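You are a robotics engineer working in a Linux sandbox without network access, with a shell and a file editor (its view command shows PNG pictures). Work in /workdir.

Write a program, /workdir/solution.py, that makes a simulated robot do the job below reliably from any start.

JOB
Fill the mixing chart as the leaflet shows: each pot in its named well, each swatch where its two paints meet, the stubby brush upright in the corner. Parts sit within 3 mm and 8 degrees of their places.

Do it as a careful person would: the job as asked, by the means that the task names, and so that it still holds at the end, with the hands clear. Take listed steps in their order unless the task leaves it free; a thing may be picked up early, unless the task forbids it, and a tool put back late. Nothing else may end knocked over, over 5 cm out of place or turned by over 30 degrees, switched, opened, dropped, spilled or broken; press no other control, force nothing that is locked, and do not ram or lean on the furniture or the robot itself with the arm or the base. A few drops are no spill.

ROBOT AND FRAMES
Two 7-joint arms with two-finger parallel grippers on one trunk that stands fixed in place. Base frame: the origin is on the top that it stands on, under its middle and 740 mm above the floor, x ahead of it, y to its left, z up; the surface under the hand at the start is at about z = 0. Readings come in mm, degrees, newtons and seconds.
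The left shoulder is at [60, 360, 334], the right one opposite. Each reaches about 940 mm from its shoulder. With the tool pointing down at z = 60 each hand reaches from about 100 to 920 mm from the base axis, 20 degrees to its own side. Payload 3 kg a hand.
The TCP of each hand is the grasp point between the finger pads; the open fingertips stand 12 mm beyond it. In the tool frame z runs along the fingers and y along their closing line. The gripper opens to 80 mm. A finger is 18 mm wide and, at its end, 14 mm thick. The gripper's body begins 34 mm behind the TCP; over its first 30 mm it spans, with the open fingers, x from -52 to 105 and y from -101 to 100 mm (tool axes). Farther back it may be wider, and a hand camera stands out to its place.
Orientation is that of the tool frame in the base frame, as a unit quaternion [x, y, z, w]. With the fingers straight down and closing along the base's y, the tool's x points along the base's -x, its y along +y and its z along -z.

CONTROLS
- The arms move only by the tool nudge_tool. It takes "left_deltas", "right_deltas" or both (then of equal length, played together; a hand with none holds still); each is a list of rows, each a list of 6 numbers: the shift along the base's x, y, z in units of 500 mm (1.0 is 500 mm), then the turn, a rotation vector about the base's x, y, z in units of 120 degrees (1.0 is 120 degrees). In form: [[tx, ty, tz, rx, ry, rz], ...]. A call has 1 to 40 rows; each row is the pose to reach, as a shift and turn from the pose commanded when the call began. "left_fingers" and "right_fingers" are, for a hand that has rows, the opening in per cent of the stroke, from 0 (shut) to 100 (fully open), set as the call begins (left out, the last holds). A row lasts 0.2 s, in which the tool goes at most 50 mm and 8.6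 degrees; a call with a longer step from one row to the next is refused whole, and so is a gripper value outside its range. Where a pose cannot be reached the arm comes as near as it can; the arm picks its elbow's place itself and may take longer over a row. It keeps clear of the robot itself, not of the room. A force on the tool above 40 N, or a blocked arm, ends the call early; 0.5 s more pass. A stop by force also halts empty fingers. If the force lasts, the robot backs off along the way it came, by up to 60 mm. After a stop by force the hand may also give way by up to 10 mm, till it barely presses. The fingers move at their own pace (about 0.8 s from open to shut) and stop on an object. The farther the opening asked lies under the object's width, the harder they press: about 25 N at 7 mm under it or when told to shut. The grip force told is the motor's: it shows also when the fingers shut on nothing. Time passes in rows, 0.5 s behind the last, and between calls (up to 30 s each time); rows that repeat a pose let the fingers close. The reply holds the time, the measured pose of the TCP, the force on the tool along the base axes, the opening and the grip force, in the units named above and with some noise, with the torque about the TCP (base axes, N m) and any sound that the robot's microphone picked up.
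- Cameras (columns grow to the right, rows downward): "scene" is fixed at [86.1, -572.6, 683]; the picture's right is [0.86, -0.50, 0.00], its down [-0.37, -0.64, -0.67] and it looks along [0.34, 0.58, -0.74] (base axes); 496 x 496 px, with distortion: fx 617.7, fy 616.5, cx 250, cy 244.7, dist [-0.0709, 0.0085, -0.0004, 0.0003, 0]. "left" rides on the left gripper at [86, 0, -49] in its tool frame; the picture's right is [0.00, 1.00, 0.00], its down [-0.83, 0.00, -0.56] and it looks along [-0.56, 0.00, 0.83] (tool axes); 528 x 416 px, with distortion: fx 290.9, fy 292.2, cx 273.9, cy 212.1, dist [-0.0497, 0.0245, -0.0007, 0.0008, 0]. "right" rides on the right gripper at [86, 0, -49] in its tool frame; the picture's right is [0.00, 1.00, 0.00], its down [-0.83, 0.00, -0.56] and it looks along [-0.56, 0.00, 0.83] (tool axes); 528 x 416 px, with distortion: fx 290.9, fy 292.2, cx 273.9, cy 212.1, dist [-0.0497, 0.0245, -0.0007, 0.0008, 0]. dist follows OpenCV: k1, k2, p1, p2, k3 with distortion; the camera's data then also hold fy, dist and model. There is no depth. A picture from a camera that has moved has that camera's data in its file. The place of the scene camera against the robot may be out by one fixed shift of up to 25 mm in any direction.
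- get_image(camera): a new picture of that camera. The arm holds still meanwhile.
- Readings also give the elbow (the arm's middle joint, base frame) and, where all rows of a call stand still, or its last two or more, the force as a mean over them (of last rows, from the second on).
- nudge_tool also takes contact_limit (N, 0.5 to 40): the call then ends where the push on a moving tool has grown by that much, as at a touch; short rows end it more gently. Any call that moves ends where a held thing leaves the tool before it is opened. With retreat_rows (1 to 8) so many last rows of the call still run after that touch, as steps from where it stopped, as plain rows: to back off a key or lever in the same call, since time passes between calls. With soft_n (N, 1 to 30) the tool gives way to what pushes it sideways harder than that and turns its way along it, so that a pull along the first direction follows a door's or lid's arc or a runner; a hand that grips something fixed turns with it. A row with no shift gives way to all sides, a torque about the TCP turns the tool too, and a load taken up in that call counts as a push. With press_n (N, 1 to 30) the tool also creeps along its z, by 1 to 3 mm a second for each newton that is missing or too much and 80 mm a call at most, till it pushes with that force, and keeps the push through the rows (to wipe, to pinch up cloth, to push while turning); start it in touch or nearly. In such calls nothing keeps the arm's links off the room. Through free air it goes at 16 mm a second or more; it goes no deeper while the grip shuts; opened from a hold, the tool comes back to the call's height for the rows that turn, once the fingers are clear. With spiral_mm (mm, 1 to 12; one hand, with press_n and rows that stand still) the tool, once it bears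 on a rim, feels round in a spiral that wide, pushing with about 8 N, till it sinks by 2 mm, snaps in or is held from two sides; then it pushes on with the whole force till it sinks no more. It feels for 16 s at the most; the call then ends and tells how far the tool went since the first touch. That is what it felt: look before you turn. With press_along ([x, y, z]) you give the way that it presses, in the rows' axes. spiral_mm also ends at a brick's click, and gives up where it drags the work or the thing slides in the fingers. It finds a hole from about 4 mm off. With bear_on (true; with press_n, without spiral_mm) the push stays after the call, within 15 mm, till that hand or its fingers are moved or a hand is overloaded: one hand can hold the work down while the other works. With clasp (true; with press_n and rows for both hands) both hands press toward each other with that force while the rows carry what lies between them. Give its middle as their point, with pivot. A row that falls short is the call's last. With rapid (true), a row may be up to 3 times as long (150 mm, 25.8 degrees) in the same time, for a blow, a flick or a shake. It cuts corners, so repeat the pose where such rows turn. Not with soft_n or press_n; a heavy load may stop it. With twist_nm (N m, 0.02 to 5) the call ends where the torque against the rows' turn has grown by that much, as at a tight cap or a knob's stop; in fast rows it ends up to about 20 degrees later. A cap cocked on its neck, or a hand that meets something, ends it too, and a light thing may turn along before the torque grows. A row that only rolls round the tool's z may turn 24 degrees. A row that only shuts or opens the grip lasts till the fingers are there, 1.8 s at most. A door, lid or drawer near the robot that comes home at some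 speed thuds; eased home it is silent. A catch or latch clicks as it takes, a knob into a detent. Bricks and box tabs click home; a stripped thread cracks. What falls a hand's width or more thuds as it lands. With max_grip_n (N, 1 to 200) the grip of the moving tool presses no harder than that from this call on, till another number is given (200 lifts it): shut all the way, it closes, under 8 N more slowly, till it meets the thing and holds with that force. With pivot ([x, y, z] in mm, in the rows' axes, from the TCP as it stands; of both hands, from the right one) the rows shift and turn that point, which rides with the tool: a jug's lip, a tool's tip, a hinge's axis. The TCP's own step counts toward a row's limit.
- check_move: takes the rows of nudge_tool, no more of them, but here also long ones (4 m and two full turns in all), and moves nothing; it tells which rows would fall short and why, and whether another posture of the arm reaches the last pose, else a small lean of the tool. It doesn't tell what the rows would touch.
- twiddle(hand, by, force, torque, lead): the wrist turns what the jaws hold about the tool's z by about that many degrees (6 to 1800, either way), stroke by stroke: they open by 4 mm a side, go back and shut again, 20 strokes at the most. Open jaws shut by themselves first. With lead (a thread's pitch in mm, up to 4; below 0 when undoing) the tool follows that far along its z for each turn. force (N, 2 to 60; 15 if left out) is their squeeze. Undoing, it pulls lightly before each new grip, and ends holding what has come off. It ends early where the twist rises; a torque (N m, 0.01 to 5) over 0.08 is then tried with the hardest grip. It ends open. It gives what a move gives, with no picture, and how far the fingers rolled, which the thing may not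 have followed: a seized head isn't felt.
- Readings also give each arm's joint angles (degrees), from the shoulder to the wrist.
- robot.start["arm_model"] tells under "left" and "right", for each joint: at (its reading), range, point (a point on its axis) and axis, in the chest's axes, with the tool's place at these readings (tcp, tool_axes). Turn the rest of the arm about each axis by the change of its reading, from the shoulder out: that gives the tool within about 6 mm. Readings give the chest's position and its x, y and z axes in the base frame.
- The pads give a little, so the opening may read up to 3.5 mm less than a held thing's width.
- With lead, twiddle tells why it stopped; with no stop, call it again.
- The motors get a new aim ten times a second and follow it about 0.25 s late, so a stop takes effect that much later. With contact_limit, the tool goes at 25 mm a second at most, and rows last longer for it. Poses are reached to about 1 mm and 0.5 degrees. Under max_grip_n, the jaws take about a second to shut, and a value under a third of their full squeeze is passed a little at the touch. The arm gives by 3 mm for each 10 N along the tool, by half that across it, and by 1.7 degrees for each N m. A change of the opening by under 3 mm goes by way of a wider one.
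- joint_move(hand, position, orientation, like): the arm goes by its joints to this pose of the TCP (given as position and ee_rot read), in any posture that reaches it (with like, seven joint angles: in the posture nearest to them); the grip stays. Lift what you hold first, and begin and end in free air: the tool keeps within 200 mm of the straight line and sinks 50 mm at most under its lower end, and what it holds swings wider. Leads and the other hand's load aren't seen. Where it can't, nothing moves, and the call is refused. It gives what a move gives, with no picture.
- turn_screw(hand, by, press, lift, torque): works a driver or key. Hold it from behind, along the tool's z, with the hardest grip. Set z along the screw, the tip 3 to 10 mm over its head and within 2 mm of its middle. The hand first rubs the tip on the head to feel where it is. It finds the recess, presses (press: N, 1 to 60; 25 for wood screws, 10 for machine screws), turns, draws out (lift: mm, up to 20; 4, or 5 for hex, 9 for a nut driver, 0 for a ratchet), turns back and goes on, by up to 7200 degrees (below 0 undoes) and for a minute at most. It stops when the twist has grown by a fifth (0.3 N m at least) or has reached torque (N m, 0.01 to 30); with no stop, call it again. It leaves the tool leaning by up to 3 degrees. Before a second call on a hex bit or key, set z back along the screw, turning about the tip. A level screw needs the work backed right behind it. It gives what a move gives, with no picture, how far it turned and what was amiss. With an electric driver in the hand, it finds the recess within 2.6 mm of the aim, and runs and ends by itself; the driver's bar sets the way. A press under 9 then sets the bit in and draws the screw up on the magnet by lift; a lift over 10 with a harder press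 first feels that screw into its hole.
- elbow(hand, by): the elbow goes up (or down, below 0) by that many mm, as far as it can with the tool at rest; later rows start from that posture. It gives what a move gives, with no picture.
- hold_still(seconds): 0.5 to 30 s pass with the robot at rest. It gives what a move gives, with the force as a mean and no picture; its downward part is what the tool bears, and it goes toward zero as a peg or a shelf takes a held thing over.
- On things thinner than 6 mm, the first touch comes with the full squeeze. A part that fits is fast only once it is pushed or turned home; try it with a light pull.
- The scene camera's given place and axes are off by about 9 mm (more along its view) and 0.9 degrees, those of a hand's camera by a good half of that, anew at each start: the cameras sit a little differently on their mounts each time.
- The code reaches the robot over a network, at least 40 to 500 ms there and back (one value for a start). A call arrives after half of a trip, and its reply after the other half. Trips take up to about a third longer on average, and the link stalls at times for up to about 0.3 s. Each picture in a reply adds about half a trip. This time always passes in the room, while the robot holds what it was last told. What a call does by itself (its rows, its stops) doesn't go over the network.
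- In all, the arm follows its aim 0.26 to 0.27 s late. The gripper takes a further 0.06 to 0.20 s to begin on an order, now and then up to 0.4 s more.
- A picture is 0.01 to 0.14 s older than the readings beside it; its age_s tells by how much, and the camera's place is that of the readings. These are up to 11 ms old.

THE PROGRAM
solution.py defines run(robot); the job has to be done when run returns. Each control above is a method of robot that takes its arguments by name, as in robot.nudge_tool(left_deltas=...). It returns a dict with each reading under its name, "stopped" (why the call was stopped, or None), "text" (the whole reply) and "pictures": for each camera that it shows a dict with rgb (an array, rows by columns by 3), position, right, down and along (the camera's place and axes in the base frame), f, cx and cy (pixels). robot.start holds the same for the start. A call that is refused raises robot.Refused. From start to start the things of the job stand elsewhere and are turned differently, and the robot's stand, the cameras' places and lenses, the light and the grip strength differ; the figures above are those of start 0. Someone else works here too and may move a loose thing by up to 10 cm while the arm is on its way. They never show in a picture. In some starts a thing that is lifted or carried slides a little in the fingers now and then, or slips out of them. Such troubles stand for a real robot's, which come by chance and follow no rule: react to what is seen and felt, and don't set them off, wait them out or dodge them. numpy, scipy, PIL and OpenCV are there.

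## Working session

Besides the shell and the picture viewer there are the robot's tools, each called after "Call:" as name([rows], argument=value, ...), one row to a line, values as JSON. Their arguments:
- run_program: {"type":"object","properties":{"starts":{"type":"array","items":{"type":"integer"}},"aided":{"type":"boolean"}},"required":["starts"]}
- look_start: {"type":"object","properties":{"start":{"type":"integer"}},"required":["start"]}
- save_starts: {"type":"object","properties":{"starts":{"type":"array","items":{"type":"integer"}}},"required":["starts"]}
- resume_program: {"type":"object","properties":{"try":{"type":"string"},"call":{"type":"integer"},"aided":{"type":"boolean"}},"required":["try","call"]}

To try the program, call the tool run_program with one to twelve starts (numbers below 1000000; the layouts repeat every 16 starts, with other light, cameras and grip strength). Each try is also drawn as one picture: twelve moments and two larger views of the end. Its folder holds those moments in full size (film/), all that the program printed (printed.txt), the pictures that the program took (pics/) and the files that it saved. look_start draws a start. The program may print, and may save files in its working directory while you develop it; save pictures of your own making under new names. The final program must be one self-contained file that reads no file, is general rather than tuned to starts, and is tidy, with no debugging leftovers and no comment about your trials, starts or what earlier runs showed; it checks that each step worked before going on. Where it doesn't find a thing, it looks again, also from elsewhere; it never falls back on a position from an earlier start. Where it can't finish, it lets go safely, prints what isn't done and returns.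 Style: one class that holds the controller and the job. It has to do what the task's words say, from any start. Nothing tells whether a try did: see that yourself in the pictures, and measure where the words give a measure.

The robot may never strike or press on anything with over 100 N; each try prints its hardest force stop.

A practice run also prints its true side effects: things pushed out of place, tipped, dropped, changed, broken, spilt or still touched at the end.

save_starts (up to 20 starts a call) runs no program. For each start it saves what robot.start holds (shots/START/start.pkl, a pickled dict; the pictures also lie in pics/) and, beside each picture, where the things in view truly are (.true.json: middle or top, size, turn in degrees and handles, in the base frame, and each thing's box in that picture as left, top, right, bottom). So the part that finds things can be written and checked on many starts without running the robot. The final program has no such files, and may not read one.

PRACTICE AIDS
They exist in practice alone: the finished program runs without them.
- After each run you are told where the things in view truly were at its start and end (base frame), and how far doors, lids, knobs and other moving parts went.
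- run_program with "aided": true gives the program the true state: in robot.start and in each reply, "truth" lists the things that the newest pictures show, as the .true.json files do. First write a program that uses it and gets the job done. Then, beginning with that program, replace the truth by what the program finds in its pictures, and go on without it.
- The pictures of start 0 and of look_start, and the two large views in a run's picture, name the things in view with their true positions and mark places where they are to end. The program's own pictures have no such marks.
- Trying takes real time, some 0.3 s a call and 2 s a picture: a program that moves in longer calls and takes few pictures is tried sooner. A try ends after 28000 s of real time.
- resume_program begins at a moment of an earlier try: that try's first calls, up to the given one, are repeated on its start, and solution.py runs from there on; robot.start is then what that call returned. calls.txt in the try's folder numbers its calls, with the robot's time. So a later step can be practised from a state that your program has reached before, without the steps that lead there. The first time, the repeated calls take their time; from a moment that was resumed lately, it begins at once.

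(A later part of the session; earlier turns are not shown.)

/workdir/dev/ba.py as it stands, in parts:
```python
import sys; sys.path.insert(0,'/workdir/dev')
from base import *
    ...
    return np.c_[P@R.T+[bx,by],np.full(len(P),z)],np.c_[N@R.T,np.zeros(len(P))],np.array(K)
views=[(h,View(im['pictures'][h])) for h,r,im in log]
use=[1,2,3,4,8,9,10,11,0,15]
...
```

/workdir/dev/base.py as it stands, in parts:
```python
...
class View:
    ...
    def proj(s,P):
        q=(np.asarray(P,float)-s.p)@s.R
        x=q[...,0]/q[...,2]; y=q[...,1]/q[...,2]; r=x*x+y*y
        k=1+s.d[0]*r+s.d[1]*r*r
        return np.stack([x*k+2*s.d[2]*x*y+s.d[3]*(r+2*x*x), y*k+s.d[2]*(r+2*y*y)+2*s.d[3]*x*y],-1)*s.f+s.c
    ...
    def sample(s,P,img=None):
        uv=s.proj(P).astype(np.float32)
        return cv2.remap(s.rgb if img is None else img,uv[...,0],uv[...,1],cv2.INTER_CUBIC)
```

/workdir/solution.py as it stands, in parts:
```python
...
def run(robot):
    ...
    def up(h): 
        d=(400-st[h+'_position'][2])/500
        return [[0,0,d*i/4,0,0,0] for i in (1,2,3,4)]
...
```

Call:
run_program(starts=[1,2,3,4,5,6,7,8,9,10,11,12], aided=true)

```text
start 1: the program ran to its end; ended at 50 s after 38 calls; force stops 0; side effects: none; picture: runs/008_start1/film.png
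truly, at the start (base frame, mm): yellow sample pot middle [356.0, 554.0, 17.0], turned -5.0 degrees; magenta sample pot middle [355.0, 632.0, 17.0], turned -5.0 degrees; black sample pot middle [393.0, 462.0, 17.0], turned 178.0 degrees; white sample pot middle [298.0, 474.0, 17.0], turned -131.0 degrees; blue sample pot middle [464.0, 467.0, 17.0], turned -79.0 degrees; cream swatch middle [134.0, -92.0, 10.0], turned -41.0 degrees; pale pink swatch middle [397.0, -307.0, 10.0], turned 25.0 degrees; mint swatch middle [172.0, 222.0, 10.0], turned 149.0 degrees; grey swatch middle [82.0, 78.0, 10.0], turned 160.0 degrees; leaf green swatch middle [528.0, -257.0, 10.0], turned 62.0 degrees; violet swatch middle [487.0, -346.0, 10.0], turned 71.0 degrees; teal swatch middle [303.0, -44.0, 10.0], turned -138.0 degrees; navy swatch middle [166.0, 23.0, 10.0], turned 42.0 degrees; orange swatch middle [275.0, -240.0, 10.0], turned -120.0 degrees; crimson swatch middle [478.0, -57.0, 10.0], turned 47.0 degrees; brown swatch middle [477.0, -153.0, 10.0], turned -179.0 degrees
truly, at the end (base frame, mm): yellow sample pot middle [356.0, 554.0, 17.0], turned -5.0 degrees; magenta sample pot middle [355.0, 632.0, 17.0], turned -5.0 degrees; black sample pot middle [393.0, 462.0, 17.0], turned 178.0 degrees; white sample pot middle [298.0, 474.0, 17.0], turned -131.0 degrees; blue sample pot middle [464.0, 467.0, 17.0], turned -79.0 degrees; red sample pot middle [175.0, 585.0, 17.0], turned 115.0 degrees; cream swatch middle [134.0, -92.0, 10.0], turned -41.0 degrees; pale pink swatch middle [397.0, -307.0, 10.0], turned 25.0 degrees; mint swatch middle [172.0, 222.0, 10.0], turned 149.0 degrees; grey swatch middle [82.0, 78.0, 10.0], turned 160.0 degrees; leaf green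 swatch middle [528.0, -257.0, 10.0], turned 62.0 degrees; violet swatch middle [487.0, -346.0, 10.0], turned 71.0 degrees; teal swatch middle [303.0, -44.0, 10.0], turned -138.0 degrees; navy swatch middle [166.0, 23.0, 10.0], turned 42.0 degrees; orange swatch middle [275.0, -240.0, 10.0], turned -120.0 degrees; crimson swatch middle [478.0, -57.0, 10.0], turned 47.0 degrees

start 2: the program ran to its end; ended at 44 s after 38 calls; force stops 0; side effects: none; picture: runs/008_start2/film.png
truly, at the start (base frame, mm): yellow sample pot middle [167.0, 170.0, 17.0], turned -55.0 degrees; magenta sample pot middle [402.0, 275.0, 17.0], turned -177.0 degrees; green sample pot middle [234.0, 402.0, 17.0], turned -90.0 degrees; black sample pot middle [301.0, 383.0, 17.0], turned -154.0 degrees; white sample pot middle [146.0, 68.0, 17.0], turned -118.0 degrees; blue sample pot middle [341.0, 275.0, 17.0], turned -106.0 degrees; red sample pot middle [394.0, 431.0, 17.0], turned -146.0 degrees; cream swatch middle [611.0, -152.0, 10.0], turned -104.0 degrees; pale pink swatch middle [144.0, -227.0, 10.0], turned 86.0 degrees; mint swatch middle [332.0, -170.0, 10.0], turned 70.0 degrees; grey swatch middle [147.0, -117.0, 10.0], turned 89.0 degrees; leaf green swatch middle [453.0, -355.0, 10.0], turned 23.0 degrees; violet swatch middle [268.0, -261.0, 10.0], turned 116.0 degrees; teal swatch middle [531.0, -243.0, 10.0], turned 74.0 degrees; navy swatch middle [253.0, -139.0, 10.0], turned 128.0 degrees; orange swatch middle [440.0, -180.0, 10.0], turned 88.0 degrees
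truly, at the end (base frame, mm): yellow sample pot middle [167.0, 170.0, 17.0], turned -55.0 degrees; magenta sample pot middle [402.0, 275.0, 17.0], turned -177.0 degrees; green sample pot middle [234.0, 402.0, 17.0], turned -90.0 degrees; black sample pot middle [301.0, 383.0, 17.0], turned -154.0 degrees; white sample pot middle [146.0, 68.0, 17.0], turned -118.0 degrees; blue sample pot middle [341.0, 275.0, 17.0], turned -106.0 degrees; red sample pot middle [394.0, 431.0, 17.0], turned -146.0 degrees; cream swatch middle [611.0, -152.0, 10.0], turned -104.0 degrees; pale pink swatch middle [144.0, -227.0, 10.0], turned 86.0 degrees; mint swatch middle [332.0, -170.0, 10.0], turned 70.0 degrees; grey swatch middle [147.0, -117.0, 10.0], turned 89.0 degrees; leaf green swatch middle [453.0, -355.0, 10.0], turned 23.0 degrees; violet swatch middle [268.0, -261.0, 10.0], turned 116.0 degrees; teal swatch middle [531.0, -243.0, 10.0], turned 74.0 degrees; navy swatch middle [253.0, -139.0, 10.0], turned 128.0 degrees; orange swatch middle [440.0, -180.0, 10.0], turned 88.0 degrees

start 3: the program ran to its end; ended at 39 s after 38 calls; force stops 0; side effects: none; picture: runs/008_start3/film.png
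truly, at the start (base frame, mm): yellow sample pot middle [318.0, 410.0, 17.0], turned -165.0 degrees; magenta sample pot middle [576.0, 389.0, 17.0], turned -171.0 degrees; green sample pot middle [201.0, 430.0, 17.0], turned 126.0 degrees; black sample pot middle [297.0, 354.0, 17.0], turned 47.0 degrees; white sample pot middle [449.0, 372.0, 17.0], turned 12.0 degrees; blue sample pot middle [221.0, 285.0, 17.0], turned 45.0 degrees; red sample pot middle [359.0, 296.0, 17.0], turned -131.0 degrees; cream swatch middle [256.0, -155.0, 10.0], turned -131.0 degrees; pale pink swatch middle [110.0, 65.0, 10.0], turned 47.0 degrees; mint swatch middle [209.0, -335.0, 10.0], turned 28.0 degrees; grey swatch middle [453.0, 95.0, 10.0], turned -43.0 degrees; leaf green swatch middle [332.0, -183.0, 10.0], turned 53.0 degrees; violet swatch middle [476.0, -337.0, 10.0], turned 119.0 degrees; teal swatch middle [381.0, -249.0, 10.0], turned -104.0 degrees; navy swatch middle [192.0, -212.0, 10.0], turned 98.0 degrees; orange swatch middle [345.0, -319.0, 10.0], turned 130.0 degrees
truly, at the end (base frame, mm): yellow sample pot middle [318.0, 410.0, 17.0], turned -165.0 degrees; magenta sample pot middle [576.0, 389.0, 17.0], turned -171.0 degrees; green sample pot middle [201.0, 430.0, 17.0], turned 126.0 degrees; black sample pot middle [297.0, 354.0, 17.0], turned 47.0 degrees; white sample pot middle [449.0, 372.0, 17.0], turned 12.0 degrees; blue sample pot middle [221.0, 285.0, 17.0], turned 45.0 degrees; red sample pot middle [359.0, 296.0, 17.0], turned -131.0 degrees; cream swatch middle [256.0, -155.0, 10.0], turned -131.0 degrees; pale pink swatch middle [110.0, 65.0, 10.0], turned 47.0 degrees; mint swatch middle [209.0, -335.0, 10.0], turned 28.0 degrees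; grey swatch middle [453.0, 95.0, 10.0], turned -43.0 degrees; leaf green swatch middle [332.0, -183.0, 10.0], turned 53.0 degrees; violet swatch middle [476.0, -337.0, 10.0], turned 119.0 degrees; teal swatch middle [381.0, -249.0, 10.0], turned -104.0 degrees; navy swatch middle [192.0, -212.0, 10.0], turned 98.0 degrees; orange swatch middle [345.0, -319.0, 10.0], turned 130.0 degrees

start 4: the program ran to its end; ended at 46 s after 38 calls; force stops 0; side effects: none; picture: runs/008_start4/film.png
truly, at the start (base frame, mm): magenta sample pot middle [200.0, 483.0, 17.0], turned -27.0 degrees; green sample pot middle [309.0, 464.0, 17.0], turned -36.0 degrees; black sample pot middle [207.0, 579.0, 17.0], turned 172.0 degrees; white sample pot middle [398.0, 482.0, 17.0], turned 45.0 degrees; blue sample pot middle [307.0, 634.0, 17.0], turned -18.0 degrees; red sample pot middle [487.0, 550.0, 17.0], turned -162.0 degrees; cream swatch middle [259.0, -135.0, 10.0], turned 104.0 degrees; pale pink swatch middle [315.0, -314.0, 10.0], turned -139.0 degrees; mint swatch middle [160.0, -163.0, 10.0], turned 65.0 degrees; grey swatch middle [391.0, -109.0, 10.0], turned -136.0 degrees; leaf green swatch middle [188.0, -9.0, 10.0], turned 176.0 degrees; violet swatch middle [289.0, -43.0, 10.0], turned 146.0 degrees; teal swatch middle [439.0, -38.0, 10.0], turned -170.0 degrees; navy swatch middle [525.0, -83.0, 10.0], turned -86.0 degrees; orange swatch middle [225.0, -226.0, 10.0], turned 133.0 degrees; crimson swatch middle [325.0, -203.0, 10.0], turned 132.0 degrees
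truly, at the end (base frame, mm): yellow sample pot middle [156.0, 557.0, 17.0], turned -171.0 degrees; magenta sample pot middle [200.0, 483.0, 17.0], turned -27.0 degrees; green sample pot middle [309.0, 464.0, 17.0], turned -36.0 degrees; black sample pot middle [207.0, 579.0, 17.0], turned 172.0 degrees; white sample pot middle [398.0, 482.0, 17.0], turned 45.0 degrees; blue sample pot middle [307.0, 634.0, 17.0], turned -18.0 degrees; red sample pot middle [487.0, 550.0, 17.0], turned -162.0 degrees; cream swatch middle [259.0, -135.0, 10.0], turned 104.0 degrees; pale pink swatch middle [315.0, -314.0, 10.0], turned -139.0 degrees; mint swatch middle [160.0, -163.0, 10.0], turned 65.0 degrees; grey swatch middle [391.0, -109.0, 10.0], turned -136.0 degrees; leaf green swatch middle [188.0, -9.0, 10.0], turned 176.0 degrees; violet swatch middle [289.0, -43.0, 10.0], turned 146.0 degrees; teal swatch middle [439.0, -38.0, 10.0], turned -170.0 degrees; navy swatch middle [525.0, -83.0, 10.0], turned -86.0 degrees; orange swatch middle [225.0, -226.0, 10.0], turned 133.0 degrees

start 5: the program ran to its end; ended at 46 s after 38 calls; force stops 0; side effects: none; picture: runs/008_start5/film.png
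truly, at the start (base frame, mm): yellow sample pot middle [411.0, 387.0, 17.0], turned -154.0 degrees; magenta sample pot middle [185.0, 271.0, 17.0], turned 53.0 degrees; green sample pot middle [212.0, 410.0, 17.0], turned 144.0 degrees; black sample pot middle [292.0, 367.0, 17.0], turned -46.0 degrees; white sample pot middle [508.0, 276.0, 17.0], turned -77.0 degrees; blue sample pot middle [488.0, 350.0, 17.0], turned -24.0 degrees; red sample pot middle [589.0, 376.0, 17.0], turned 150.0 degrees; cream swatch middle [489.0, -201.0, 10.0], turned 180.0 degrees; pale pink swatch middle [240.0, -221.0, 10.0], turned -171.0 degrees; mint swatch middle [380.0, -86.0, 10.0], turned 6.0 degrees; grey swatch middle [448.0, -306.0, 10.0], turned 61.0 degrees; leaf green swatch middle [282.0, -99.0, 10.0], turned 61.0 degrees; violet swatch middle [239.0, -359.0, 10.0], turned -69.0 degrees; teal swatch middle [435.0, -418.0, 10.0], turned -166.0 degrees; navy swatch middle [298.0, -309.0, 10.0], turned -51.0 degrees; orange swatch middle [148.0, -42.0, 10.0], turned -145.0 degrees
truly, at the end (base frame, mm): yellow sample pot middle [411.0, 387.0, 17.0], turned -154.0 degrees; magenta sample pot middle [185.0, 271.0, 17.0], turned 53.0 degrees; green sample pot middle [212.0, 410.0, 17.0], turned 144.0 degrees; black sample pot middle [292.0, 367.0, 17.0], turned -46.0 degrees; white sample pot middle [508.0, 276.0, 17.0], turned -77.0 degrees; blue sample pot middle [488.0, 350.0, 17.0], turned -24.0 degrees; red sample pot middle [589.0, 376.0, 17.0], turned 150.0 degrees; cream swatch middle [489.0, -201.0, 10.0], turned 180.0 degrees; pale pink swatch middle [240.0, -221.0, 10.0], turned -171.0 degrees; mint swatch middle [380.0, -86.0, 10.0], turned 6.0 degrees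; grey swatch middle [448.0, -306.0, 10.0], turned 61.0 degrees; leaf green swatch middle [282.0, -99.0, 10.0], turned 61.0 degrees; violet swatch middle [239.0, -359.0, 10.0], turned -69.0 degrees; teal swatch middle [435.0, -418.0, 10.0], turned -166.0 degrees; navy swatch middle [298.0, -309.0, 10.0], turned -51.0 degrees; orange swatch middle [148.0, -42.0, 10.0], turned -145.0 degrees

start 6: the program ran to its end; ended at 62 s after 38 calls; force stops 0; side effects: none; picture: runs/008_start6/film.png
truly, at the start (base frame, mm): yellow sample pot middle [512.0, 381.0, 17.0], turned -148.0 degrees; magenta sample pot middle [497.0, 71.0, 17.0], turned 177.0 degrees; green sample pot middle [373.0, 368.0, 17.0], turned 18.0 degrees; black sample pot middle [286.0, 447.0, 17.0], turned -39.0 degrees; white sample pot middle [427.0, 517.0, 17.0], turned 162.0 degrees; blue sample pot middle [165.0, 205.0, 17.0], turned 105.0 degrees; red sample pot middle [235.0, 340.0, 17.0], turned 107.0 degrees; cream swatch middle [255.0, -251.0, 10.0], turned -71.0 degrees; pale pink swatch middle [482.0, -358.0, 10.0], turned -37.0 degrees; mint swatch middle [362.0, -233.0, 10.0], turned -116.0 degrees; grey swatch middle [452.0, -220.0, 10.0], turned 105.0 degrees; leaf green swatch middle [627.0, -215.0, 10.0], turned 99.0 degrees; violet swatch middle [421.0, -277.0, 10.0], turned 15.0 degrees; navy swatch middle [102.0, -33.0, 10.0], turned -120.0 degrees; orange swatch middle [302.0, -309.0, 10.0], turned 5.0 degrees; crimson swatch middle [440.0, -151.0, 10.0], turned 126.0 degrees
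truly, at the end (base frame, mm): yellow sample pot middle [512.0, 381.0, 17.0], turned -148.0 degrees; magenta sample pot middle [497.0, 71.0, 17.0], turned 177.0 degrees; green sample pot middle [373.0, 368.0, 17.0], turned 18.0 degrees; black sample pot middle [286.0, 447.0, 17.0], turned -39.0 degrees; white sample pot middle [427.0, 517.0, 17.0], turned 162.0 degrees; cream swatch middle [255.0, -251.0, 10.0], turned -71.0 degrees; pale pink swatch middle [482.0, -358.0, 10.0], turned -37.0 degrees; mint swatch middle [362.0, -233.0, 10.0], turned -116.0 degrees; grey swatch middle [452.0, -220.0, 10.0], turned 105.0 degrees; leaf green swatch middle [627.0, -215.0, 10.0], turned 99.0 degrees; violet swatch middle [421.0, -277.0, 10.0], turned 15.0 degrees; teal swatch middle [275.0, -187.0, 10.0], turned 25.0 degrees; navy swatch middle [102.0, -33.0, 10.0], turned -120.0 degrees; orange swatch middle [302.0, -309.0, 10.0], turned 5.0 degrees; crimson swatch middle [440.0, -151.0, 10.0], turned 126.0 degrees; brown swatch middle [498.0, -90.0, 10.0], turned 63.0 degrees

start 7: the program ran to its end; ended at 40 s after 38 calls; force stops 0; side effects: none; picture: runs/008_start7/film.png
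truly, at the start (base frame, mm): yellow sample pot middle [502.0, 225.0, 17.0], turned 48.0 degrees; magenta sample pot middle [393.0, 384.0, 17.0], turned -68.0 degrees; green sample pot middle [377.0, 475.0, 17.0], turned 4.0 degrees; black sample pot middle [286.0, 434.0, 17.0], turned 96.0 degrees; white sample pot middle [483.0, 541.0, 17.0], turned 3.0 degrees; blue sample pot middle [282.0, 545.0, 17.0], turned -67.0 degrees; red sample pot middle [425.0, 554.0, 17.0], turned 156.0 degrees; cream swatch middle [431.0, -194.0, 10.0], turned -52.0 degrees; pale pink swatch middle [159.0, 238.0, 10.0], turned 131.0 degrees; mint swatch middle [223.0, -43.0, 10.0], turned -103.0 degrees; grey swatch middle [308.0, -105.0, 10.0], turned -112.0 degrees; leaf green swatch middle [617.0, -167.0, 10.0], turned 72.0 degrees; violet swatch middle [150.0, 67.0, 10.0], turned -106.0 degrees; teal swatch middle [504.0, -92.0, 10.0], turned -177.0 degrees; navy swatch middle [105.0, -144.0, 10.0], turned -179.0 degrees; orange swatch middle [311.0, -275.0, 10.0], turned -7.0 degrees
truly, at the end (base frame, mm): yellow sample pot middle [502.0, 225.0, 17.0], turned 48.0 degrees; magenta sample pot middle [393.0, 384.0, 17.0], turned -68.0 degrees; green sample pot middle [377.0, 475.0, 17.0], turned 4.0 degrees; black sample pot middle [286.0, 434.0, 17.0], turned 96.0 degrees; white sample pot middle [483.0, 541.0, 17.0], turned 3.0 degrees; blue sample pot middle [282.0, 545.0, 17.0], turned -67.0 degrees; red sample pot middle [425.0, 554.0, 17.0], turned 156.0 degrees; cream swatch middle [431.0, -194.0, 10.0], turned -52.0 degrees; pale pink swatch middle [159.0, 238.0, 10.0], turned 131.0 degrees; mint swatch middle [223.0, -43.0, 10.0], turned -103.0 degrees; grey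 swatch middle [308.0, -105.0, 10.0], turned -112.0 degrees; leaf green swatch middle [617.0, -167.0, 10.0], turned 72.0 degrees; violet swatch middle [150.0, 67.0, 10.0], turned -106.0 degrees; teal swatch middle [504.0, -92.0, 10.0], turned -177.0 degrees; navy swatch middle [105.0, -144.0, 10.0], turned -179.0 degrees; orange swatch middle [311.0, -275.0, 10.0], turned -7.0 degrees

start 8: the program ran to its end; ended at 44 s after 38 calls; force stops 0; side effects: none; picture: runs/008_start8/film.png
truly, at the start (base frame, mm): yellow sample pot middle [178.0, 182.0, 17.0], turned -34.0 degrees; magenta sample pot middle [453.0, 267.0, 17.0], turned 77.0 degrees; green sample pot middle [428.0, 437.0, 17.0], turned 35.0 degrees; black sample pot middle [273.0, 351.0, 17.0], turned 110.0 degrees; white sample pot middle [549.0, 271.0, 17.0], turned -107.0 degrees; blue sample pot middle [263.0, 416.0, 17.0], turned 3.0 degrees; red sample pot middle [340.0, 283.0, 17.0], turned 101.0 degrees; cream swatch middle [125.0, -239.0, 10.0], turned 88.0 degrees; pale pink swatch middle [171.0, 4.0, 10.0], turned 44.0 degrees; mint swatch middle [470.0, -430.0, 10.0], turned 76.0 degrees; grey swatch middle [586.0, -261.0, 10.0], turned -39.0 degrees; leaf green swatch middle [401.0, -370.0, 10.0], turned -83.0 degrees; violet swatch middle [264.0, -185.0, 10.0], turned 8.0 degrees; teal swatch middle [516.0, -222.0, 10.0], turned 9.0 degrees; navy swatch middle [259.0, -508.0, 10.0], turned -76.0 degrees; orange swatch middle [160.0, -163.0, 10.0], turned -92.0 degrees
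truly, at the end (base frame, mm): yellow sample pot middle [178.0, 182.0, 17.0], turned -34.0 degrees; magenta sample pot middle [453.0, 267.0, 17.0], turned 77.0 degrees; green sample pot middle [428.0, 437.0, 17.0], turned 35.0 degrees; black sample pot middle [273.0, 351.0, 17.0], turned 110.0 degrees; white sample pot middle [549.0, 271.0, 17.0], turned -107.0 degrees; blue sample pot middle [263.0, 416.0, 17.0], turned 3.0 degrees; red sample pot middle [340.0, 283.0, 17.0], turned 101.0 degrees; cream swatch middle [125.0, -239.0, 10.0], turned 88.0 degrees; pale pink swatch middle [171.0, 4.0, 10.0], turned 44.0 degrees; mint swatch middle [470.0, -430.0, 10.0], turned 76.0 degrees; grey swatch middle [586.0, -261.0, 10.0], turned -39.0 degrees; leaf green swatch middle [401.0, -370.0, 10.0], turned -83.0 degrees; violet swatch middle [264.0, -185.0, 10.0], turned 8.0 degrees; teal swatch middle [516.0, -222.0, 10.0], turned 9.0 degrees; navy swatch middle [259.0, -508.0, 10.0], turned -76.0 degrees; orange swatch middle [160.0, -163.0, 10.0], turned -92.0 degrees

start 9: the program ran to its end; ended at 46 s after 38 calls; force stops 0; side effects: none; picture: runs/008_start9/film.png
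truly, at the start (base frame, mm): yellow sample pot middle [111.0, 239.0, 17.0], turned 110.0 degrees; magenta sample pot middle [184.0, 324.0, 17.0], turned -120.0 degrees; green sample pot middle [516.0, 225.0, 17.0], turned -17.0 degrees; black sample pot middle [317.0, 561.0, 17.0], turned -66.0 degrees; white sample pot middle [439.0, 414.0, 17.0], turned -174.0 degrees; blue sample pot middle [289.0, 425.0, 17.0], turned 116.0 degrees; cream swatch middle [204.0, -196.0, 10.0], turned 123.0 degrees; pale pink swatch middle [363.0, -48.0, 10.0], turned -132.0 degrees; mint swatch middle [503.0, -76.0, 10.0], turned -63.0 degrees; grey swatch middle [235.0, -301.0, 10.0], turned 78.0 degrees; leaf green swatch middle [300.0, -241.0, 10.0], turned -29.0 degrees; violet swatch middle [448.0, -331.0, 10.0], turned -176.0 degrees; teal swatch middle [393.0, -233.0, 10.0], turned -81.0 degrees; navy swatch middle [527.0, -186.0, 10.0], turned -109.0 degrees; orange swatch middle [462.0, -216.0, 10.0], turned -160.0 degrees; crimson swatch middle [310.0, -114.0, 10.0], turned 105.0 degrees
truly, at the end (base frame, mm): yellow sample pot middle [111.0, 239.0, 17.0], turned 110.0 degrees; magenta sample pot middle [184.0, 324.0, 17.0], turned -120.0 degrees; green sample pot middle [516.0, 225.0, 17.0], turned -17.0 degrees; black sample pot middle [317.0, 561.0, 17.0], turned -66.0 degrees; white sample pot middle [439.0, 414.0, 17.0], turned -174.0 degrees; blue sample pot middle [289.0, 425.0, 17.0], turned 116.0 degrees; cream swatch middle [204.0, -196.0, 10.0], turned 123.0 degrees; pale pink swatch middle [363.0, -48.0, 10.0], turned -132.0 degrees; mint swatch middle [503.0, -76.0, 10.0], turned -63.0 degrees; grey swatch middle [235.0, -301.0, 10.0], turned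 78.0 degrees; leaf green swatch middle [300.0, -241.0, 10.0], turned -29.0 degrees; violet swatch middle [448.0, -331.0, 10.0], turned -176.0 degrees; teal swatch middle [393.0, -233.0, 10.0], turned -81.0 degrees; navy swatch middle [527.0, -186.0, 10.0], turned -109.0 degrees; orange swatch middle [462.0, -216.0, 10.0], turned -160.0 degrees; crimson swatch middle [310.0, -114.0, 10.0], turned 105.0 degrees

start 10: the program ran to its end; ended at 43 s after 38 calls; force stops 0; side effects: none; picture: runs/008_start10/film.png
truly, at the start (base frame, mm): magenta sample pot middle [488.0, 647.0, 17.0], turned -65.0 degrees; green sample pot middle [466.0, 499.0, 17.0], turned -92.0 degrees; blue sample pot middle [403.0, 442.0, 17.0], turned 166.0 degrees; red sample pot middle [363.0, 387.0, 17.0], turned 40.0 degrees; cream swatch middle [182.0, 3.0, 10.0], turned -165.0 degrees; pale pink swatch middle [102.0, -54.0, 10.0], turned -14.0 degrees; mint swatch middle [369.0, -206.0, 10.0], turned -153.0 degrees; grey swatch middle [512.0, -192.0, 10.0], turned -106.0 degrees; leaf green swatch middle [498.0, -93.0, 10.0], turned 117.0 degrees; violet swatch middle [265.0, -70.0, 10.0], turned 121.0 degrees; teal swatch middle [352.0, -52.0, 10.0], turned 177.0 degrees; navy swatch middle [41.0, -149.0, 10.0], turned -49.0 degrees; orange swatch middle [360.0, -289.0, 10.0], turned 171.0 degrees; crimson swatch middle [328.0, -343.0, 10.0], turned 99.0 degrees; brown swatch middle [437.0, -45.0, 10.0], turned -48.0 degrees; maroon swatch middle [169.0, 161.0, 10.0], turned -103.0 degrees
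truly, at the end (base frame, mm): yellow sample pot middle [275.0, 535.0, 17.0], turned 74.0 degrees; magenta sample pot middle [488.0, 647.0, 17.0], turned -65.0 degrees; green sample pot middle [466.0, 499.0, 17.0], turned -92.0 degrees; white sample pot middle [238.0, 604.0, 17.0], turned -19.0 degrees; blue sample pot middle [403.0, 442.0, 17.0], turned 166.0 degrees; red sample pot middle [363.0, 387.0, 17.0], turned 40.0 degrees; cream swatch middle [182.0, 3.0, 10.0], turned -165.0 degrees; pale pink swatch middle [102.0, -54.0, 10.0], turned -14.0 degrees; mint swatch middle [369.0, -206.0, 10.0], turned -153.0 degrees; grey swatch middle [512.0, -192.0, 10.0], turned -106.0 degrees; leaf green swatch middle [498.0, -93.0, 10.0], turned 117.0 degrees; violet swatch middle [265.0, -70.0, 10.0], turned 121.0 degrees; teal swatch middle [352.0, -52.0, 10.0], turned 177.0 degrees; navy swatch middle [41.0, -149.0, 10.0], turned -49.0 degrees; orange swatch middle [360.0, -289.0, 10.0], turned 171.0 degrees; crimson swatch middle [328.0, -343.0, 10.0], turned 99.0 degrees

start 11: the program ran to its end; ended at 41 s after 38 calls; force stops 0; side effects: none; picture: runs/008_start11/film.png
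truly, at the start (base frame, mm): yellow sample pot middle [395.0, 444.0, 17.0], turned 179.0 degrees; magenta sample pot middle [259.0, 485.0, 17.0], turned -126.0 degrees; green sample pot middle [503.0, 115.0, 17.0], turned -19.0 degrees; black sample pot middle [175.0, 434.0, 17.0], turned -88.0 degrees; white sample pot middle [432.0, 517.0, 17.0], turned -104.0 degrees; blue sample pot middle [423.0, 659.0, 17.0], turned -139.0 degrees; red sample pot middle [553.0, 446.0, 17.0], turned 21.0 degrees; cream swatch middle [379.0, -25.0, 10.0], turned 172.0 degrees; pale pink swatch middle [287.0, -67.0, 10.0], turned 165.0 degrees; mint swatch middle [470.0, -93.0, 10.0], turned -7.0 degrees; grey swatch middle [170.0, 172.0, 10.0], turned -59.0 degrees; leaf green swatch middle [505.0, -304.0, 10.0], turned 114.0 degrees; violet swatch middle [404.0, -111.0, 10.0], turned 68.0 degrees; teal swatch middle [192.0, -146.0, 10.0], turned -100.0 degrees; navy swatch middle [287.0, -153.0, 10.0], turned 17.0 degrees; orange swatch middle [325.0, -265.0, 10.0], turned -166.0 degrees
truly, at the end (base frame, mm): yellow sample pot middle [395.0, 444.0, 17.0], turned 179.0 degrees; magenta sample pot middle [259.0, 485.0, 17.0], turned -126.0 degrees; green sample pot middle [503.0, 115.0, 17.0], turned -19.0 degrees; black sample pot middle [175.0, 434.0, 17.0], turned -88.0 degrees; white sample pot middle [432.0, 517.0, 17.0], turned -104.0 degrees; blue sample pot middle [423.0, 659.0, 17.0], turned -139.0 degrees; red sample pot middle [553.0, 446.0, 17.0], turned 21.0 degrees; cream swatch middle [379.0, -25.0, 10.0], turned 172.0 degrees; pale pink swatch middle [287.0, -67.0, 10.0], turned 165.0 degrees; mint swatch middle [470.0, -93.0, 10.0], turned -7.0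 degrees; grey swatch middle [170.0, 172.0, 10.0], turned -59.0 degrees; leaf green swatch middle [505.0, -304.0, 10.0], turned 114.0 degrees; violet swatch middle [404.0, -111.0, 10.0], turned 68.0 degrees; teal swatch middle [192.0, -146.0, 10.0], turned -100.0 degrees; navy swatch middle [287.0, -153.0, 10.0], turned 17.0 degrees; orange swatch middle [325.0, -265.0, 10.0], turned -166.0 degrees

start 12: the program ran to its end; ended at 38 s after 38 calls; force stops 0; side effects: none; picture: runs/008_start12/film.png
truly, at the start (base frame, mm): yellow sample pot middle [93.0, 185.0, 17.0], turned 49.0 degrees; magenta sample pot middle [658.0, 288.0, 17.0], turned 54.0 degrees; green sample pot middle [504.0, 419.0, 17.0], turned -124.0 degrees; black sample pot middle [463.0, 311.0, 17.0], turned 159.0 degrees; white sample pot middle [388.0, 278.0, 17.0], turned 68.0 degrees; blue sample pot middle [308.0, 270.0, 17.0], turned -29.0 degrees; red sample pot middle [175.0, 149.0, 17.0], turned -64.0 degrees; cream swatch middle [103.0, -16.0, 10.0], turned 50.0 degrees; pale pink swatch middle [267.0, -176.0, 10.0], turned -164.0 degrees; mint swatch middle [141.0, -73.0, 10.0], turned -176.0 degrees; grey swatch middle [348.0, -238.0, 10.0], turned 155.0 degrees; leaf green swatch middle [338.0, -171.0, 10.0], turned 16.0 degrees; violet swatch middle [189.0, 37.0, 10.0], turned 144.0 degrees; teal swatch middle [432.0, -138.0, 10.0], turned -139.0 degrees; navy swatch middle [405.0, -337.0, 10.0], turned 82.0 degrees; orange swatch middle [220.0, -258.0, 10.0], turned -23.0 degrees
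truly, at the end (base frame, mm): yellow sample pot middle [93.0, 185.0, 17.0], turned 49.0 degrees; magenta sample pot middle [658.0, 288.0, 17.0], turned 54.0 degrees; green sample pot middle [504.0, 419.0, 17.0], turned -124.0 degrees; black sample pot middle [463.0, 311.0, 17.0], turned 159.0 degrees; white sample pot middle [388.0, 278.0, 17.0], turned 68.0 degrees; blue sample pot middle [308.0, 270.0, 17.0], turned -29.0 degrees; red sample pot middle [175.0, 149.0, 17.0], turned -64.0 degrees; cream swatch middle [103.0, -16.0, 10.0], turned 50.0 degrees; pale pink swatch middle [267.0, -176.0, 10.0], turned -164.0 degrees; mint swatch middle [141.0, -73.0, 10.0], turned -176.0 degrees; grey swatch middle [348.0, -238.0, 10.0], turned 155.0 degrees; leaf green swatch middle [338.0, -171.0, 10.0], turned 16.0 degrees; violet swatch middle [189.0, 37.0, 10.0], turned 144.0 degrees; teal swatch middle [432.0, -138.0, 10.0], turned -139.0 degrees; navy swatch middle [405.0, -337.0, 10.0], turned 82.0 degrees; orange swatch middle [220.0, -258.0, 10.0], turned -23.0 degrees
```

Call:
run_program(starts=[13,14,15], aided=true)

```text
start 13: the program ran to its end; ended at 45 s after 38 calls; force stops 1, the hardest at 40 N; side effects: none; picture: runs/009_start13/film.png
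truly, at the start (base frame, mm): yellow sample pot middle [256.0, 349.0, 17.0], turned -169.0 degrees; magenta sample pot middle [405.0, 267.0, 17.0], turned 124.0 degrees; green sample pot middle [243.0, 193.0, 17.0], turned -175.0 degrees; black sample pot middle [159.0, 67.0, 17.0], turned -106.0 degrees; white sample pot middle [170.0, -16.0, 17.0], turned 7.0 degrees; blue sample pot middle [487.0, 200.0, 17.0], turned 75.0 degrees; red sample pot middle [329.0, 243.0, 17.0], turned -36.0 degrees; cream swatch middle [408.0, -309.0, 10.0], turned -49.0 degrees; pale pink swatch middle [396.0, -442.0, 10.0], turned 177.0 degrees; mint swatch middle [463.0, -312.0, 10.0], turned -78.0 degrees; grey swatch middle [225.0, -292.0, 10.0], turned -118.0 degrees; leaf green swatch middle [322.0, -260.0, 10.0], turned -29.0 degrees; violet swatch middle [370.0, -378.0, 10.0], turned 107.0 degrees; teal swatch middle [420.0, -237.0, 10.0], turned -130.0 degrees; navy swatch middle [512.0, -517.0, 10.0], turned 151.0 degrees; orange swatch middle [304.0, -433.0, 10.0], turned -166.0 degrees
truly, at the end (base frame, mm): yellow sample pot middle [256.0, 349.0, 17.0], turned -169.0 degrees; magenta sample pot middle [405.0, 267.0, 17.0], turned 124.0 degrees; green sample pot middle [243.0, 193.0, 17.0], turned -175.0 degrees; black sample pot middle [159.0, 67.0, 17.0], turned -106.0 degrees; white sample pot middle [170.0, -16.0, 17.0], turned 7.0 degrees; blue sample pot middle [487.0, 200.0, 17.0], turned 75.0 degrees; red sample pot middle [329.0, 243.0, 17.0], turned -36.0 degrees; cream swatch middle [408.0, -309.0, 10.0], turned -49.0 degrees; pale pink swatch middle [396.0, -442.0, 10.0], turned 177.0 degrees; mint swatch middle [463.0, -312.0, 10.0], turned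 -78.0 degrees; grey swatch middle [225.0, -292.0, 10.0], turned -118.0 degrees; leaf green swatch middle [322.0, -260.0, 10.0], turned -29.0 degrees; violet swatch middle [370.0, -378.0, 10.0], turned 107.0 degrees; teal swatch middle [420.0, -237.0, 10.0], turned -130.0 degrees; navy swatch middle [512.0, -517.0, 10.0], turned 151.0 degrees; orange swatch middle [304.0, -433.0, 10.0], turned -166.0 degrees
stopped (left hand): the force on the tool passed its limit at 40 N (the readings are from after the stop); the commanded pose is now the measured one

start 14: the program ran to its end; ended at 46 s after 38 calls; force stops 0; side effects: none; picture: runs/009_start14/film.png
truly, at the start (base frame, mm): yellow sample pot middle [274.0, 487.0, 17.0], turned -109.0 degrees; magenta sample pot middle [428.0, 400.0, 17.0], turned 47.0 degrees; green sample pot middle [211.0, 401.0, 17.0], turned -31.0 degrees; black sample pot middle [388.0, 511.0, 17.0], turned 54.0 degrees; white sample pot middle [458.0, 508.0, 17.0], turned -62.0 degrees; blue sample pot middle [313.0, 433.0, 17.0], turned 3.0 degrees; red sample pot middle [258.0, 544.0, 17.0], turned 67.0 degrees; cream swatch middle [257.0, -109.0, 10.0], turned 33.0 degrees; pale pink swatch middle [414.0, -110.0, 10.0], turned 159.0 degrees; mint swatch middle [323.0, -135.0, 10.0], turned -14.0 degrees; grey swatch middle [304.0, -57.0, 10.0], turned -6.0 degrees; leaf green swatch middle [428.0, -185.0, 10.0], turned 39.0 degrees; violet swatch middle [391.0, -260.0, 10.0], turned 137.0 degrees; teal swatch middle [482.0, -30.0, 10.0], turned 78.0 degrees; navy swatch middle [606.0, -130.0, 10.0], turned 95.0 degrees; orange swatch middle [159.0, -19.0, 10.0], turned 78.0 degrees
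truly, at the end (base frame, mm): yellow sample pot middle [274.0, 487.0, 17.0], turned -109.0 degrees; magenta sample pot middle [428.0, 400.0, 17.0], turned 47.0 degrees; green sample pot middle [211.0, 401.0, 17.0], turned -31.0 degrees; black sample pot middle [388.0, 511.0, 17.0], turned 54.0 degrees; white sample pot middle [458.0, 508.0, 17.0], turned -62.0 degrees; blue sample pot middle [313.0, 433.0, 17.0], turned 3.0 degrees; red sample pot middle [258.0, 544.0, 17.0], turned 67.0 degrees; cream swatch middle [257.0, -109.0, 10.0], turned 33.0 degrees; pale pink swatch middle [414.0, -110.0, 10.0], turned 159.0 degrees; mint swatch middle [323.0, -135.0, 10.0], turned -14.0 degrees; grey swatch middle [304.0, -57.0, 10.0], turned -6.0 degrees; leaf green swatch middle [428.0, -185.0, 10.0], turned 39.0 degrees; violet swatch middle [391.0, -260.0, 10.0], turned 137.0 degrees; teal swatch middle [482.0, -30.0, 10.0], turned 78.0 degrees; navy swatch middle [606.0, -130.0, 10.0], turned 95.0 degrees; orange swatch middle [159.0, -19.0, 10.0], turned 78.0 degrees

start 15: the program ran to its end; ended at 39 s after 38 calls; force stops 0; side effects: none; picture: runs/009_start15/film.png
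truly, at the start (base frame, mm): yellow sample pot middle [115.0, 176.0, 17.0], turned -84.0 degrees; magenta sample pot middle [459.0, 504.0, 17.0], turned 77.0 degrees; green sample pot middle [283.0, 471.0, 17.0], turned -175.0 degrees; black sample pot middle [565.0, 411.0, 17.0], turned -98.0 degrees; white sample pot middle [478.0, 390.0, 17.0], turned -141.0 degrees; blue sample pot middle [348.0, 521.0, 17.0], turned 146.0 degrees; red sample pot middle [187.0, 194.0, 17.0], turned -119.0 degrees; cream swatch middle [190.0, -70.0, 10.0], turned -6.0 degrees; pale pink swatch middle [502.0, 111.0, 10.0], turned 96.0 degrees; mint swatch middle [441.0, -380.0, 10.0], turned -105.0 degrees; grey swatch middle [363.0, -116.0, 10.0], turned -141.0 degrees; leaf green swatch middle [334.0, -235.0, 10.0], turned -148.0 degrees; violet swatch middle [268.0, -97.0, 10.0], turned -3.0 degrees; teal swatch middle [512.0, -303.0, 10.0], turned -101.0 degrees; navy swatch middle [420.0, -314.0, 10.0], turned 65.0 degrees; orange swatch middle [579.0, -201.0, 10.0], turned 103.0 degrees
truly, at the end (base frame, mm): yellow sample pot middle [115.0, 176.0, 17.0], turned -84.0 degrees; magenta sample pot middle [459.0, 504.0, 17.0], turned 77.0 degrees; green sample pot middle [283.0, 471.0, 17.0], turned -175.0 degrees; black sample pot middle [565.0, 411.0, 17.0], turned -98.0 degrees; white sample pot middle [478.0, 390.0, 17.0], turned -141.0 degrees; blue sample pot middle [348.0, 521.0, 17.0], turned 146.0 degrees; red sample pot middle [187.0, 194.0, 17.0], turned -119.0 degrees; cream swatch middle [190.0, -70.0, 10.0], turned -6.0 degrees; pale pink swatch middle [502.0, 111.0, 10.0], turned 96.0 degrees; mint swatch middle [441.0, -380.0, 10.0], turned -105.0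 degrees; grey swatch middle [363.0, -116.0, 10.0], turned -141.0 degrees; leaf green swatch middle [334.0, -235.0, 10.0], turned -148.0 degrees; violet swatch middle [268.0, -97.0, 10.0], turned -3.0 degrees; teal swatch middle [512.0, -303.0, 10.0], turned -101.0 degrees; navy swatch middle [420.0, -314.0, 10.0], turned 65.0 degrees; orange swatch middle [579.0, -201.0, 10.0], turned 103.0 degrees
```

```bash
cd /workdir; cat > dev/data.py <<'EOF'
import pickle,glob,numpy as np
def survey(s):
    d=[x for x in sorted(glob.glob(f'/workdir/runs/*_start{s}')) if 7<=int(x.split('/')[-1][:3])<=22][0]
    log=pickle.load(open(d+'/log.pkl','rb')); T={}
    for t in log[0][1]['truth']: T[t['name']]=t
    for h,st,im in log[1:]:
        for t in im['truth']: T[t['name']]=t
    return log[0][1],log[1:],T
EOF
cd dev; python3 -c "
from data import *
for s in range(16):
    st,log,T=survey(s)
    b=T.get('mixing chart board');l=T.get('mixing chart leaflet');r=T.get('stubby brush')
    print(s,len(T),b and (b['centre'],b['yaw']),l and (l['centre'],l['yaw']),r and r['centre'], [n for n in T if not any(k in n for k in('pot','swatch','mixing','brush'))])
print(b,l,r)
"
```

```text
0 17 None None None []
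1 18 None None None []
2 16 None None None []
3 16 None None None []
4 17 None None None []
5 16 None None None []
6 17 None None None []
7 17 None None None []
8 16 None None None []
9 17 None None None []
10 19 None None None []
11 18 None None None []
12 16 None None None []
13 16 None None None []
14 16 None None None []
15 16 None None None []
None None None
```

```bash
cd /workdir; cat > dev/mosaic.py <<'EOF'
import sys; sys.path.insert(0,'/workdir/dev')
from base import *; from data import *
out=[]
for s in range(16):
    st,log,T=survey(s)
    x,y=np.meshgrid(np.arange(950,-100,-3.5),np.arange(1000,-700,-3.5),indexing='ij'); P=np.stack([x,y,0*x],-1)
    best=np.full(x.shape,1e9); I=np.zeros(x.shape+(3,),np.uint8)
    for k,(h,r,im) in enumerate(log):
        if s==13 and r['stopped']: print(k,r['left_position'],r['left_contact_force'],r['left_joint angles'])
        if r[h+'_position'][2]<280: continue
        V=View(im['pictures'][h]); uv=V.proj(P); q=(P-V.p)@V.R
        ok=(q[...,2]>50)&(abs(q[...,0])<1.1*q[...,2])&(abs(q[...,1])<.9*q[...,2])&(uv[...,0]>1)&(uv[...,0]<526)&(uv[...,1]>1)&(uv[...,1]<414)&~((uv[...,1]>305)&((uv[...,0]<175)|(uv[...,0]>380)))
        d=np.where(ok,np.linalg.norm(P[...,:2]-V.p[:2],axis=-1),1e9); m=d<best; best[m]=d[m]; I[m]=V.sample(P)[m]
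    for yy in range(-600,1000,100): cv2.line(I,(int((1000-yy)/3.5),0),(int((1000-yy)/3.5),14 if yy%500==0 else 6),(255,255,0))
    for xx in range(0,1000,100): cv2.line(I,(0,int((950-xx)/3.5)),(14 if xx%500==0 else 6,int((950-xx)/3.5)),(255,255,0))
    cv2.putText(I,str(s),(440,290),0,.7,(255,255,0),2); out.append(I)
cv2.imwrite('/workdir/pics/r.png',np.vstack([np.hstack(out[i*4:i*4+4]) for i in range(4)])[:,:,::-1])
EOF
python3 dev/mosaic.py
```

```text
11 [343.4, 492.3, 303.2] [1.1, -2.1, -0.4] [-10.3, -20.7, -11.4, 142.1, -6.8, 87.9, -3.3]
```

View /workdir/pics/r.png

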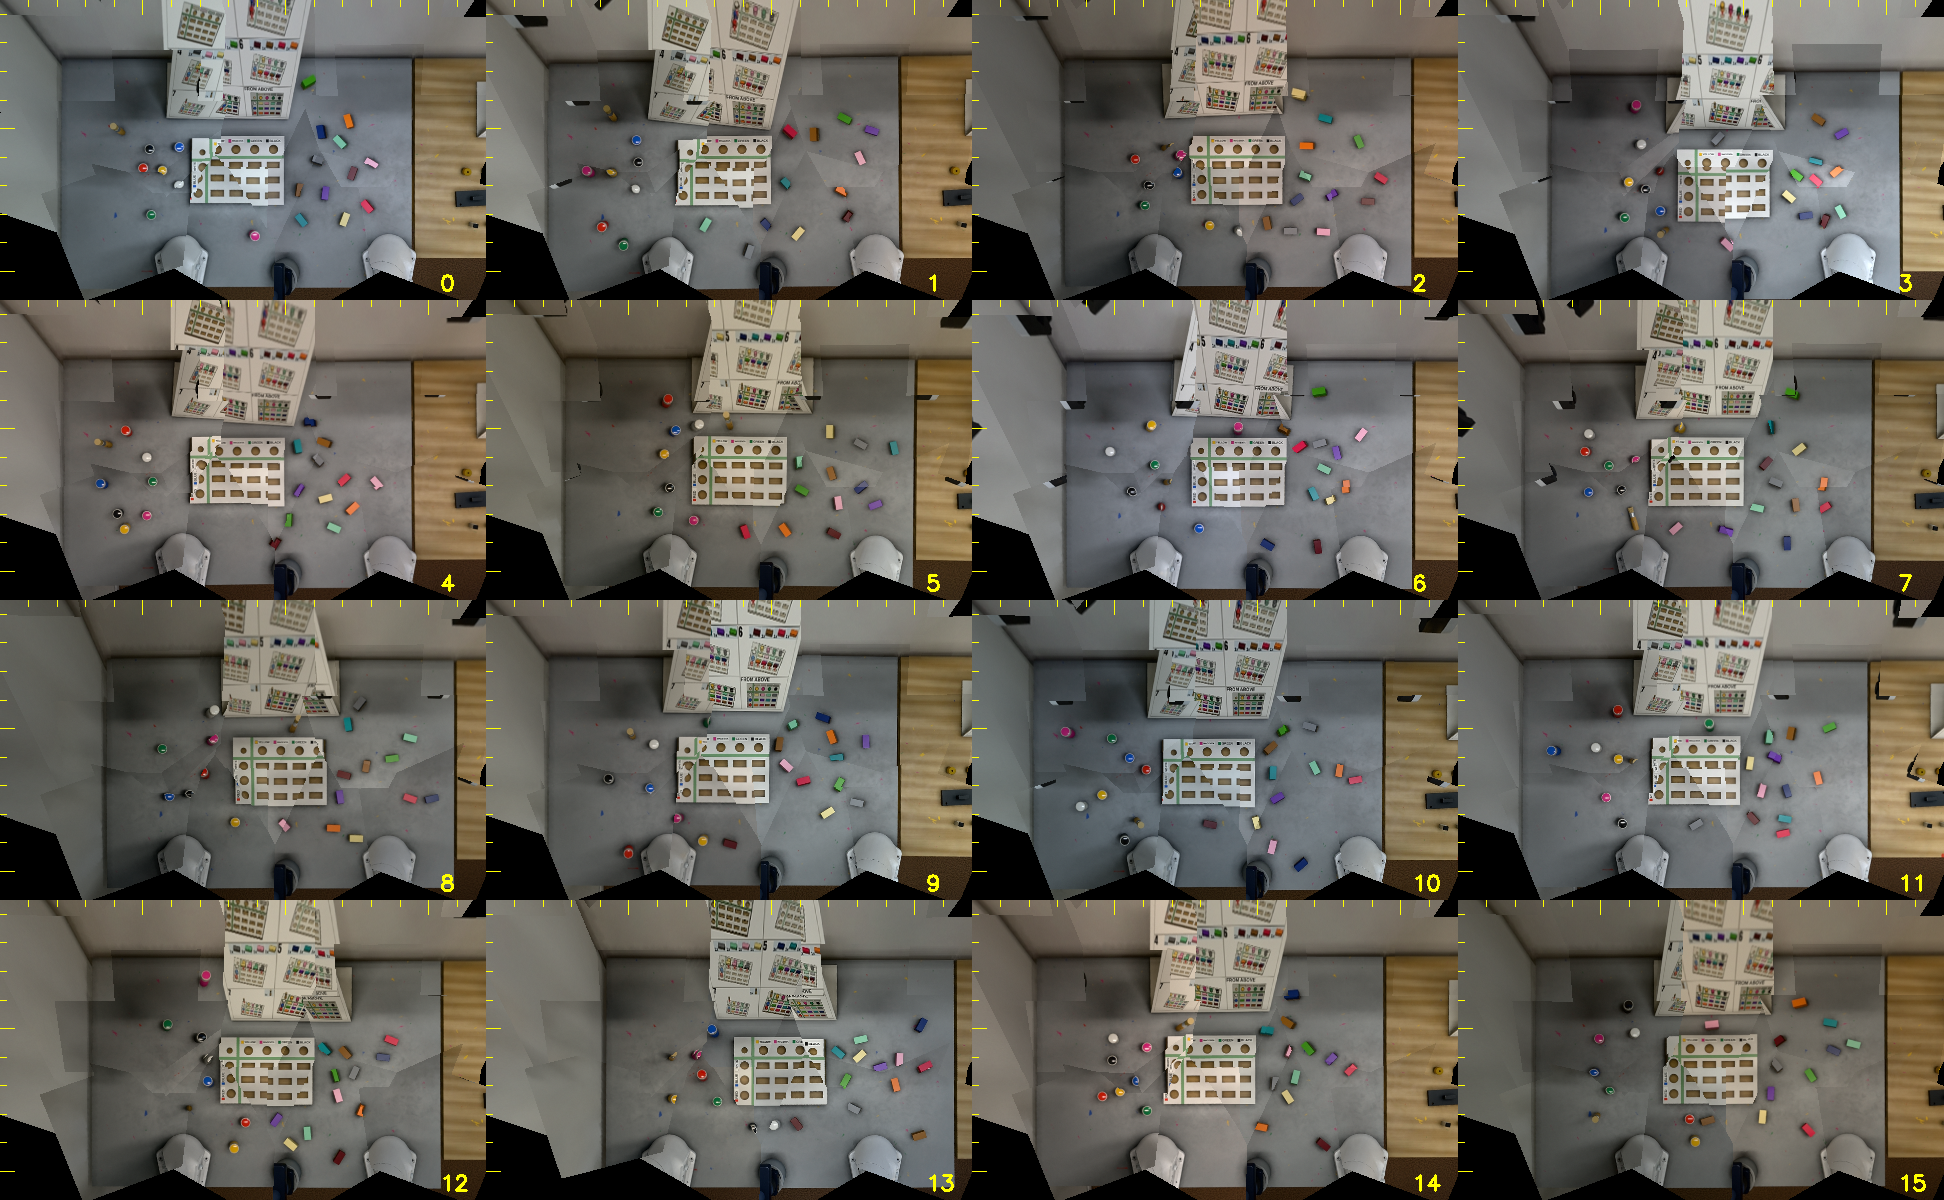

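```bash
cd /workdir; cat > dev/z.py <<'EOF'
import sys; sys.path.insert(0,'/workdir/dev')
from base import *; from data import *
out=[]
for s,k,c in ((7,11,(190,385,10)),(7,12,(190,385,10)),(3,12,(140,290,30)),(9,11,(60,500,10)),(10,11,(110,465,10)),(15,11,(190,520,30))):
    st,log,T=survey(s); h,r,im=log[k]; V=View(im['pictures'][h]); c=V.proj(np.array(c,float)); z=3.5
    out.append(cv2.warpAffine(V.rgb,np.array([[-z,0,220+z*c[0]],[0,-z,220+z*c[1]]]),(440,440),flags=cv2.INTER_CUBIC))
    if s in (9,10): print(s,[(n,t['centre']) for n,t in T.items() if 'pot' in n])
cv2.imwrite('/workdir/pics/r.png',np.vstack([np.hstack(out[:3]),np.hstack(out[3:])])[:,:,::-1])
EOF
python3 dev/z.py
```

```text
9 [('yellow sample pot', [111.0, 239.0, 17.0]), ('magenta sample pot', [184.0, 324.0, 17.0]), ('green sample pot', [516.0, 225.0, 17.0]), ('black sample pot', [317.0, 561.0, 17.0]), ('white sample pot', [439.0, 414.0, 17.0]), ('blue sample pot', [289.0, 425.0, 17.0]), ('red sample pot', [76.0, 496.0, 17.0])]
10 [('magenta sample pot', [488.0, 647.0, 17.0]), ('green sample pot', [466.0, 499.0, 17.0]), ('blue sample pot', [403.0, 442.0, 17.0]), ('red sample pot', [363.0, 387.0, 17.0]), ('yellow sample pot', [275.0, 535.0, 17.0]), ('white sample pot', [238.0, 604.0, 17.0]), ('black sample pot', [128.0, 462.0, 17.0])]
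```

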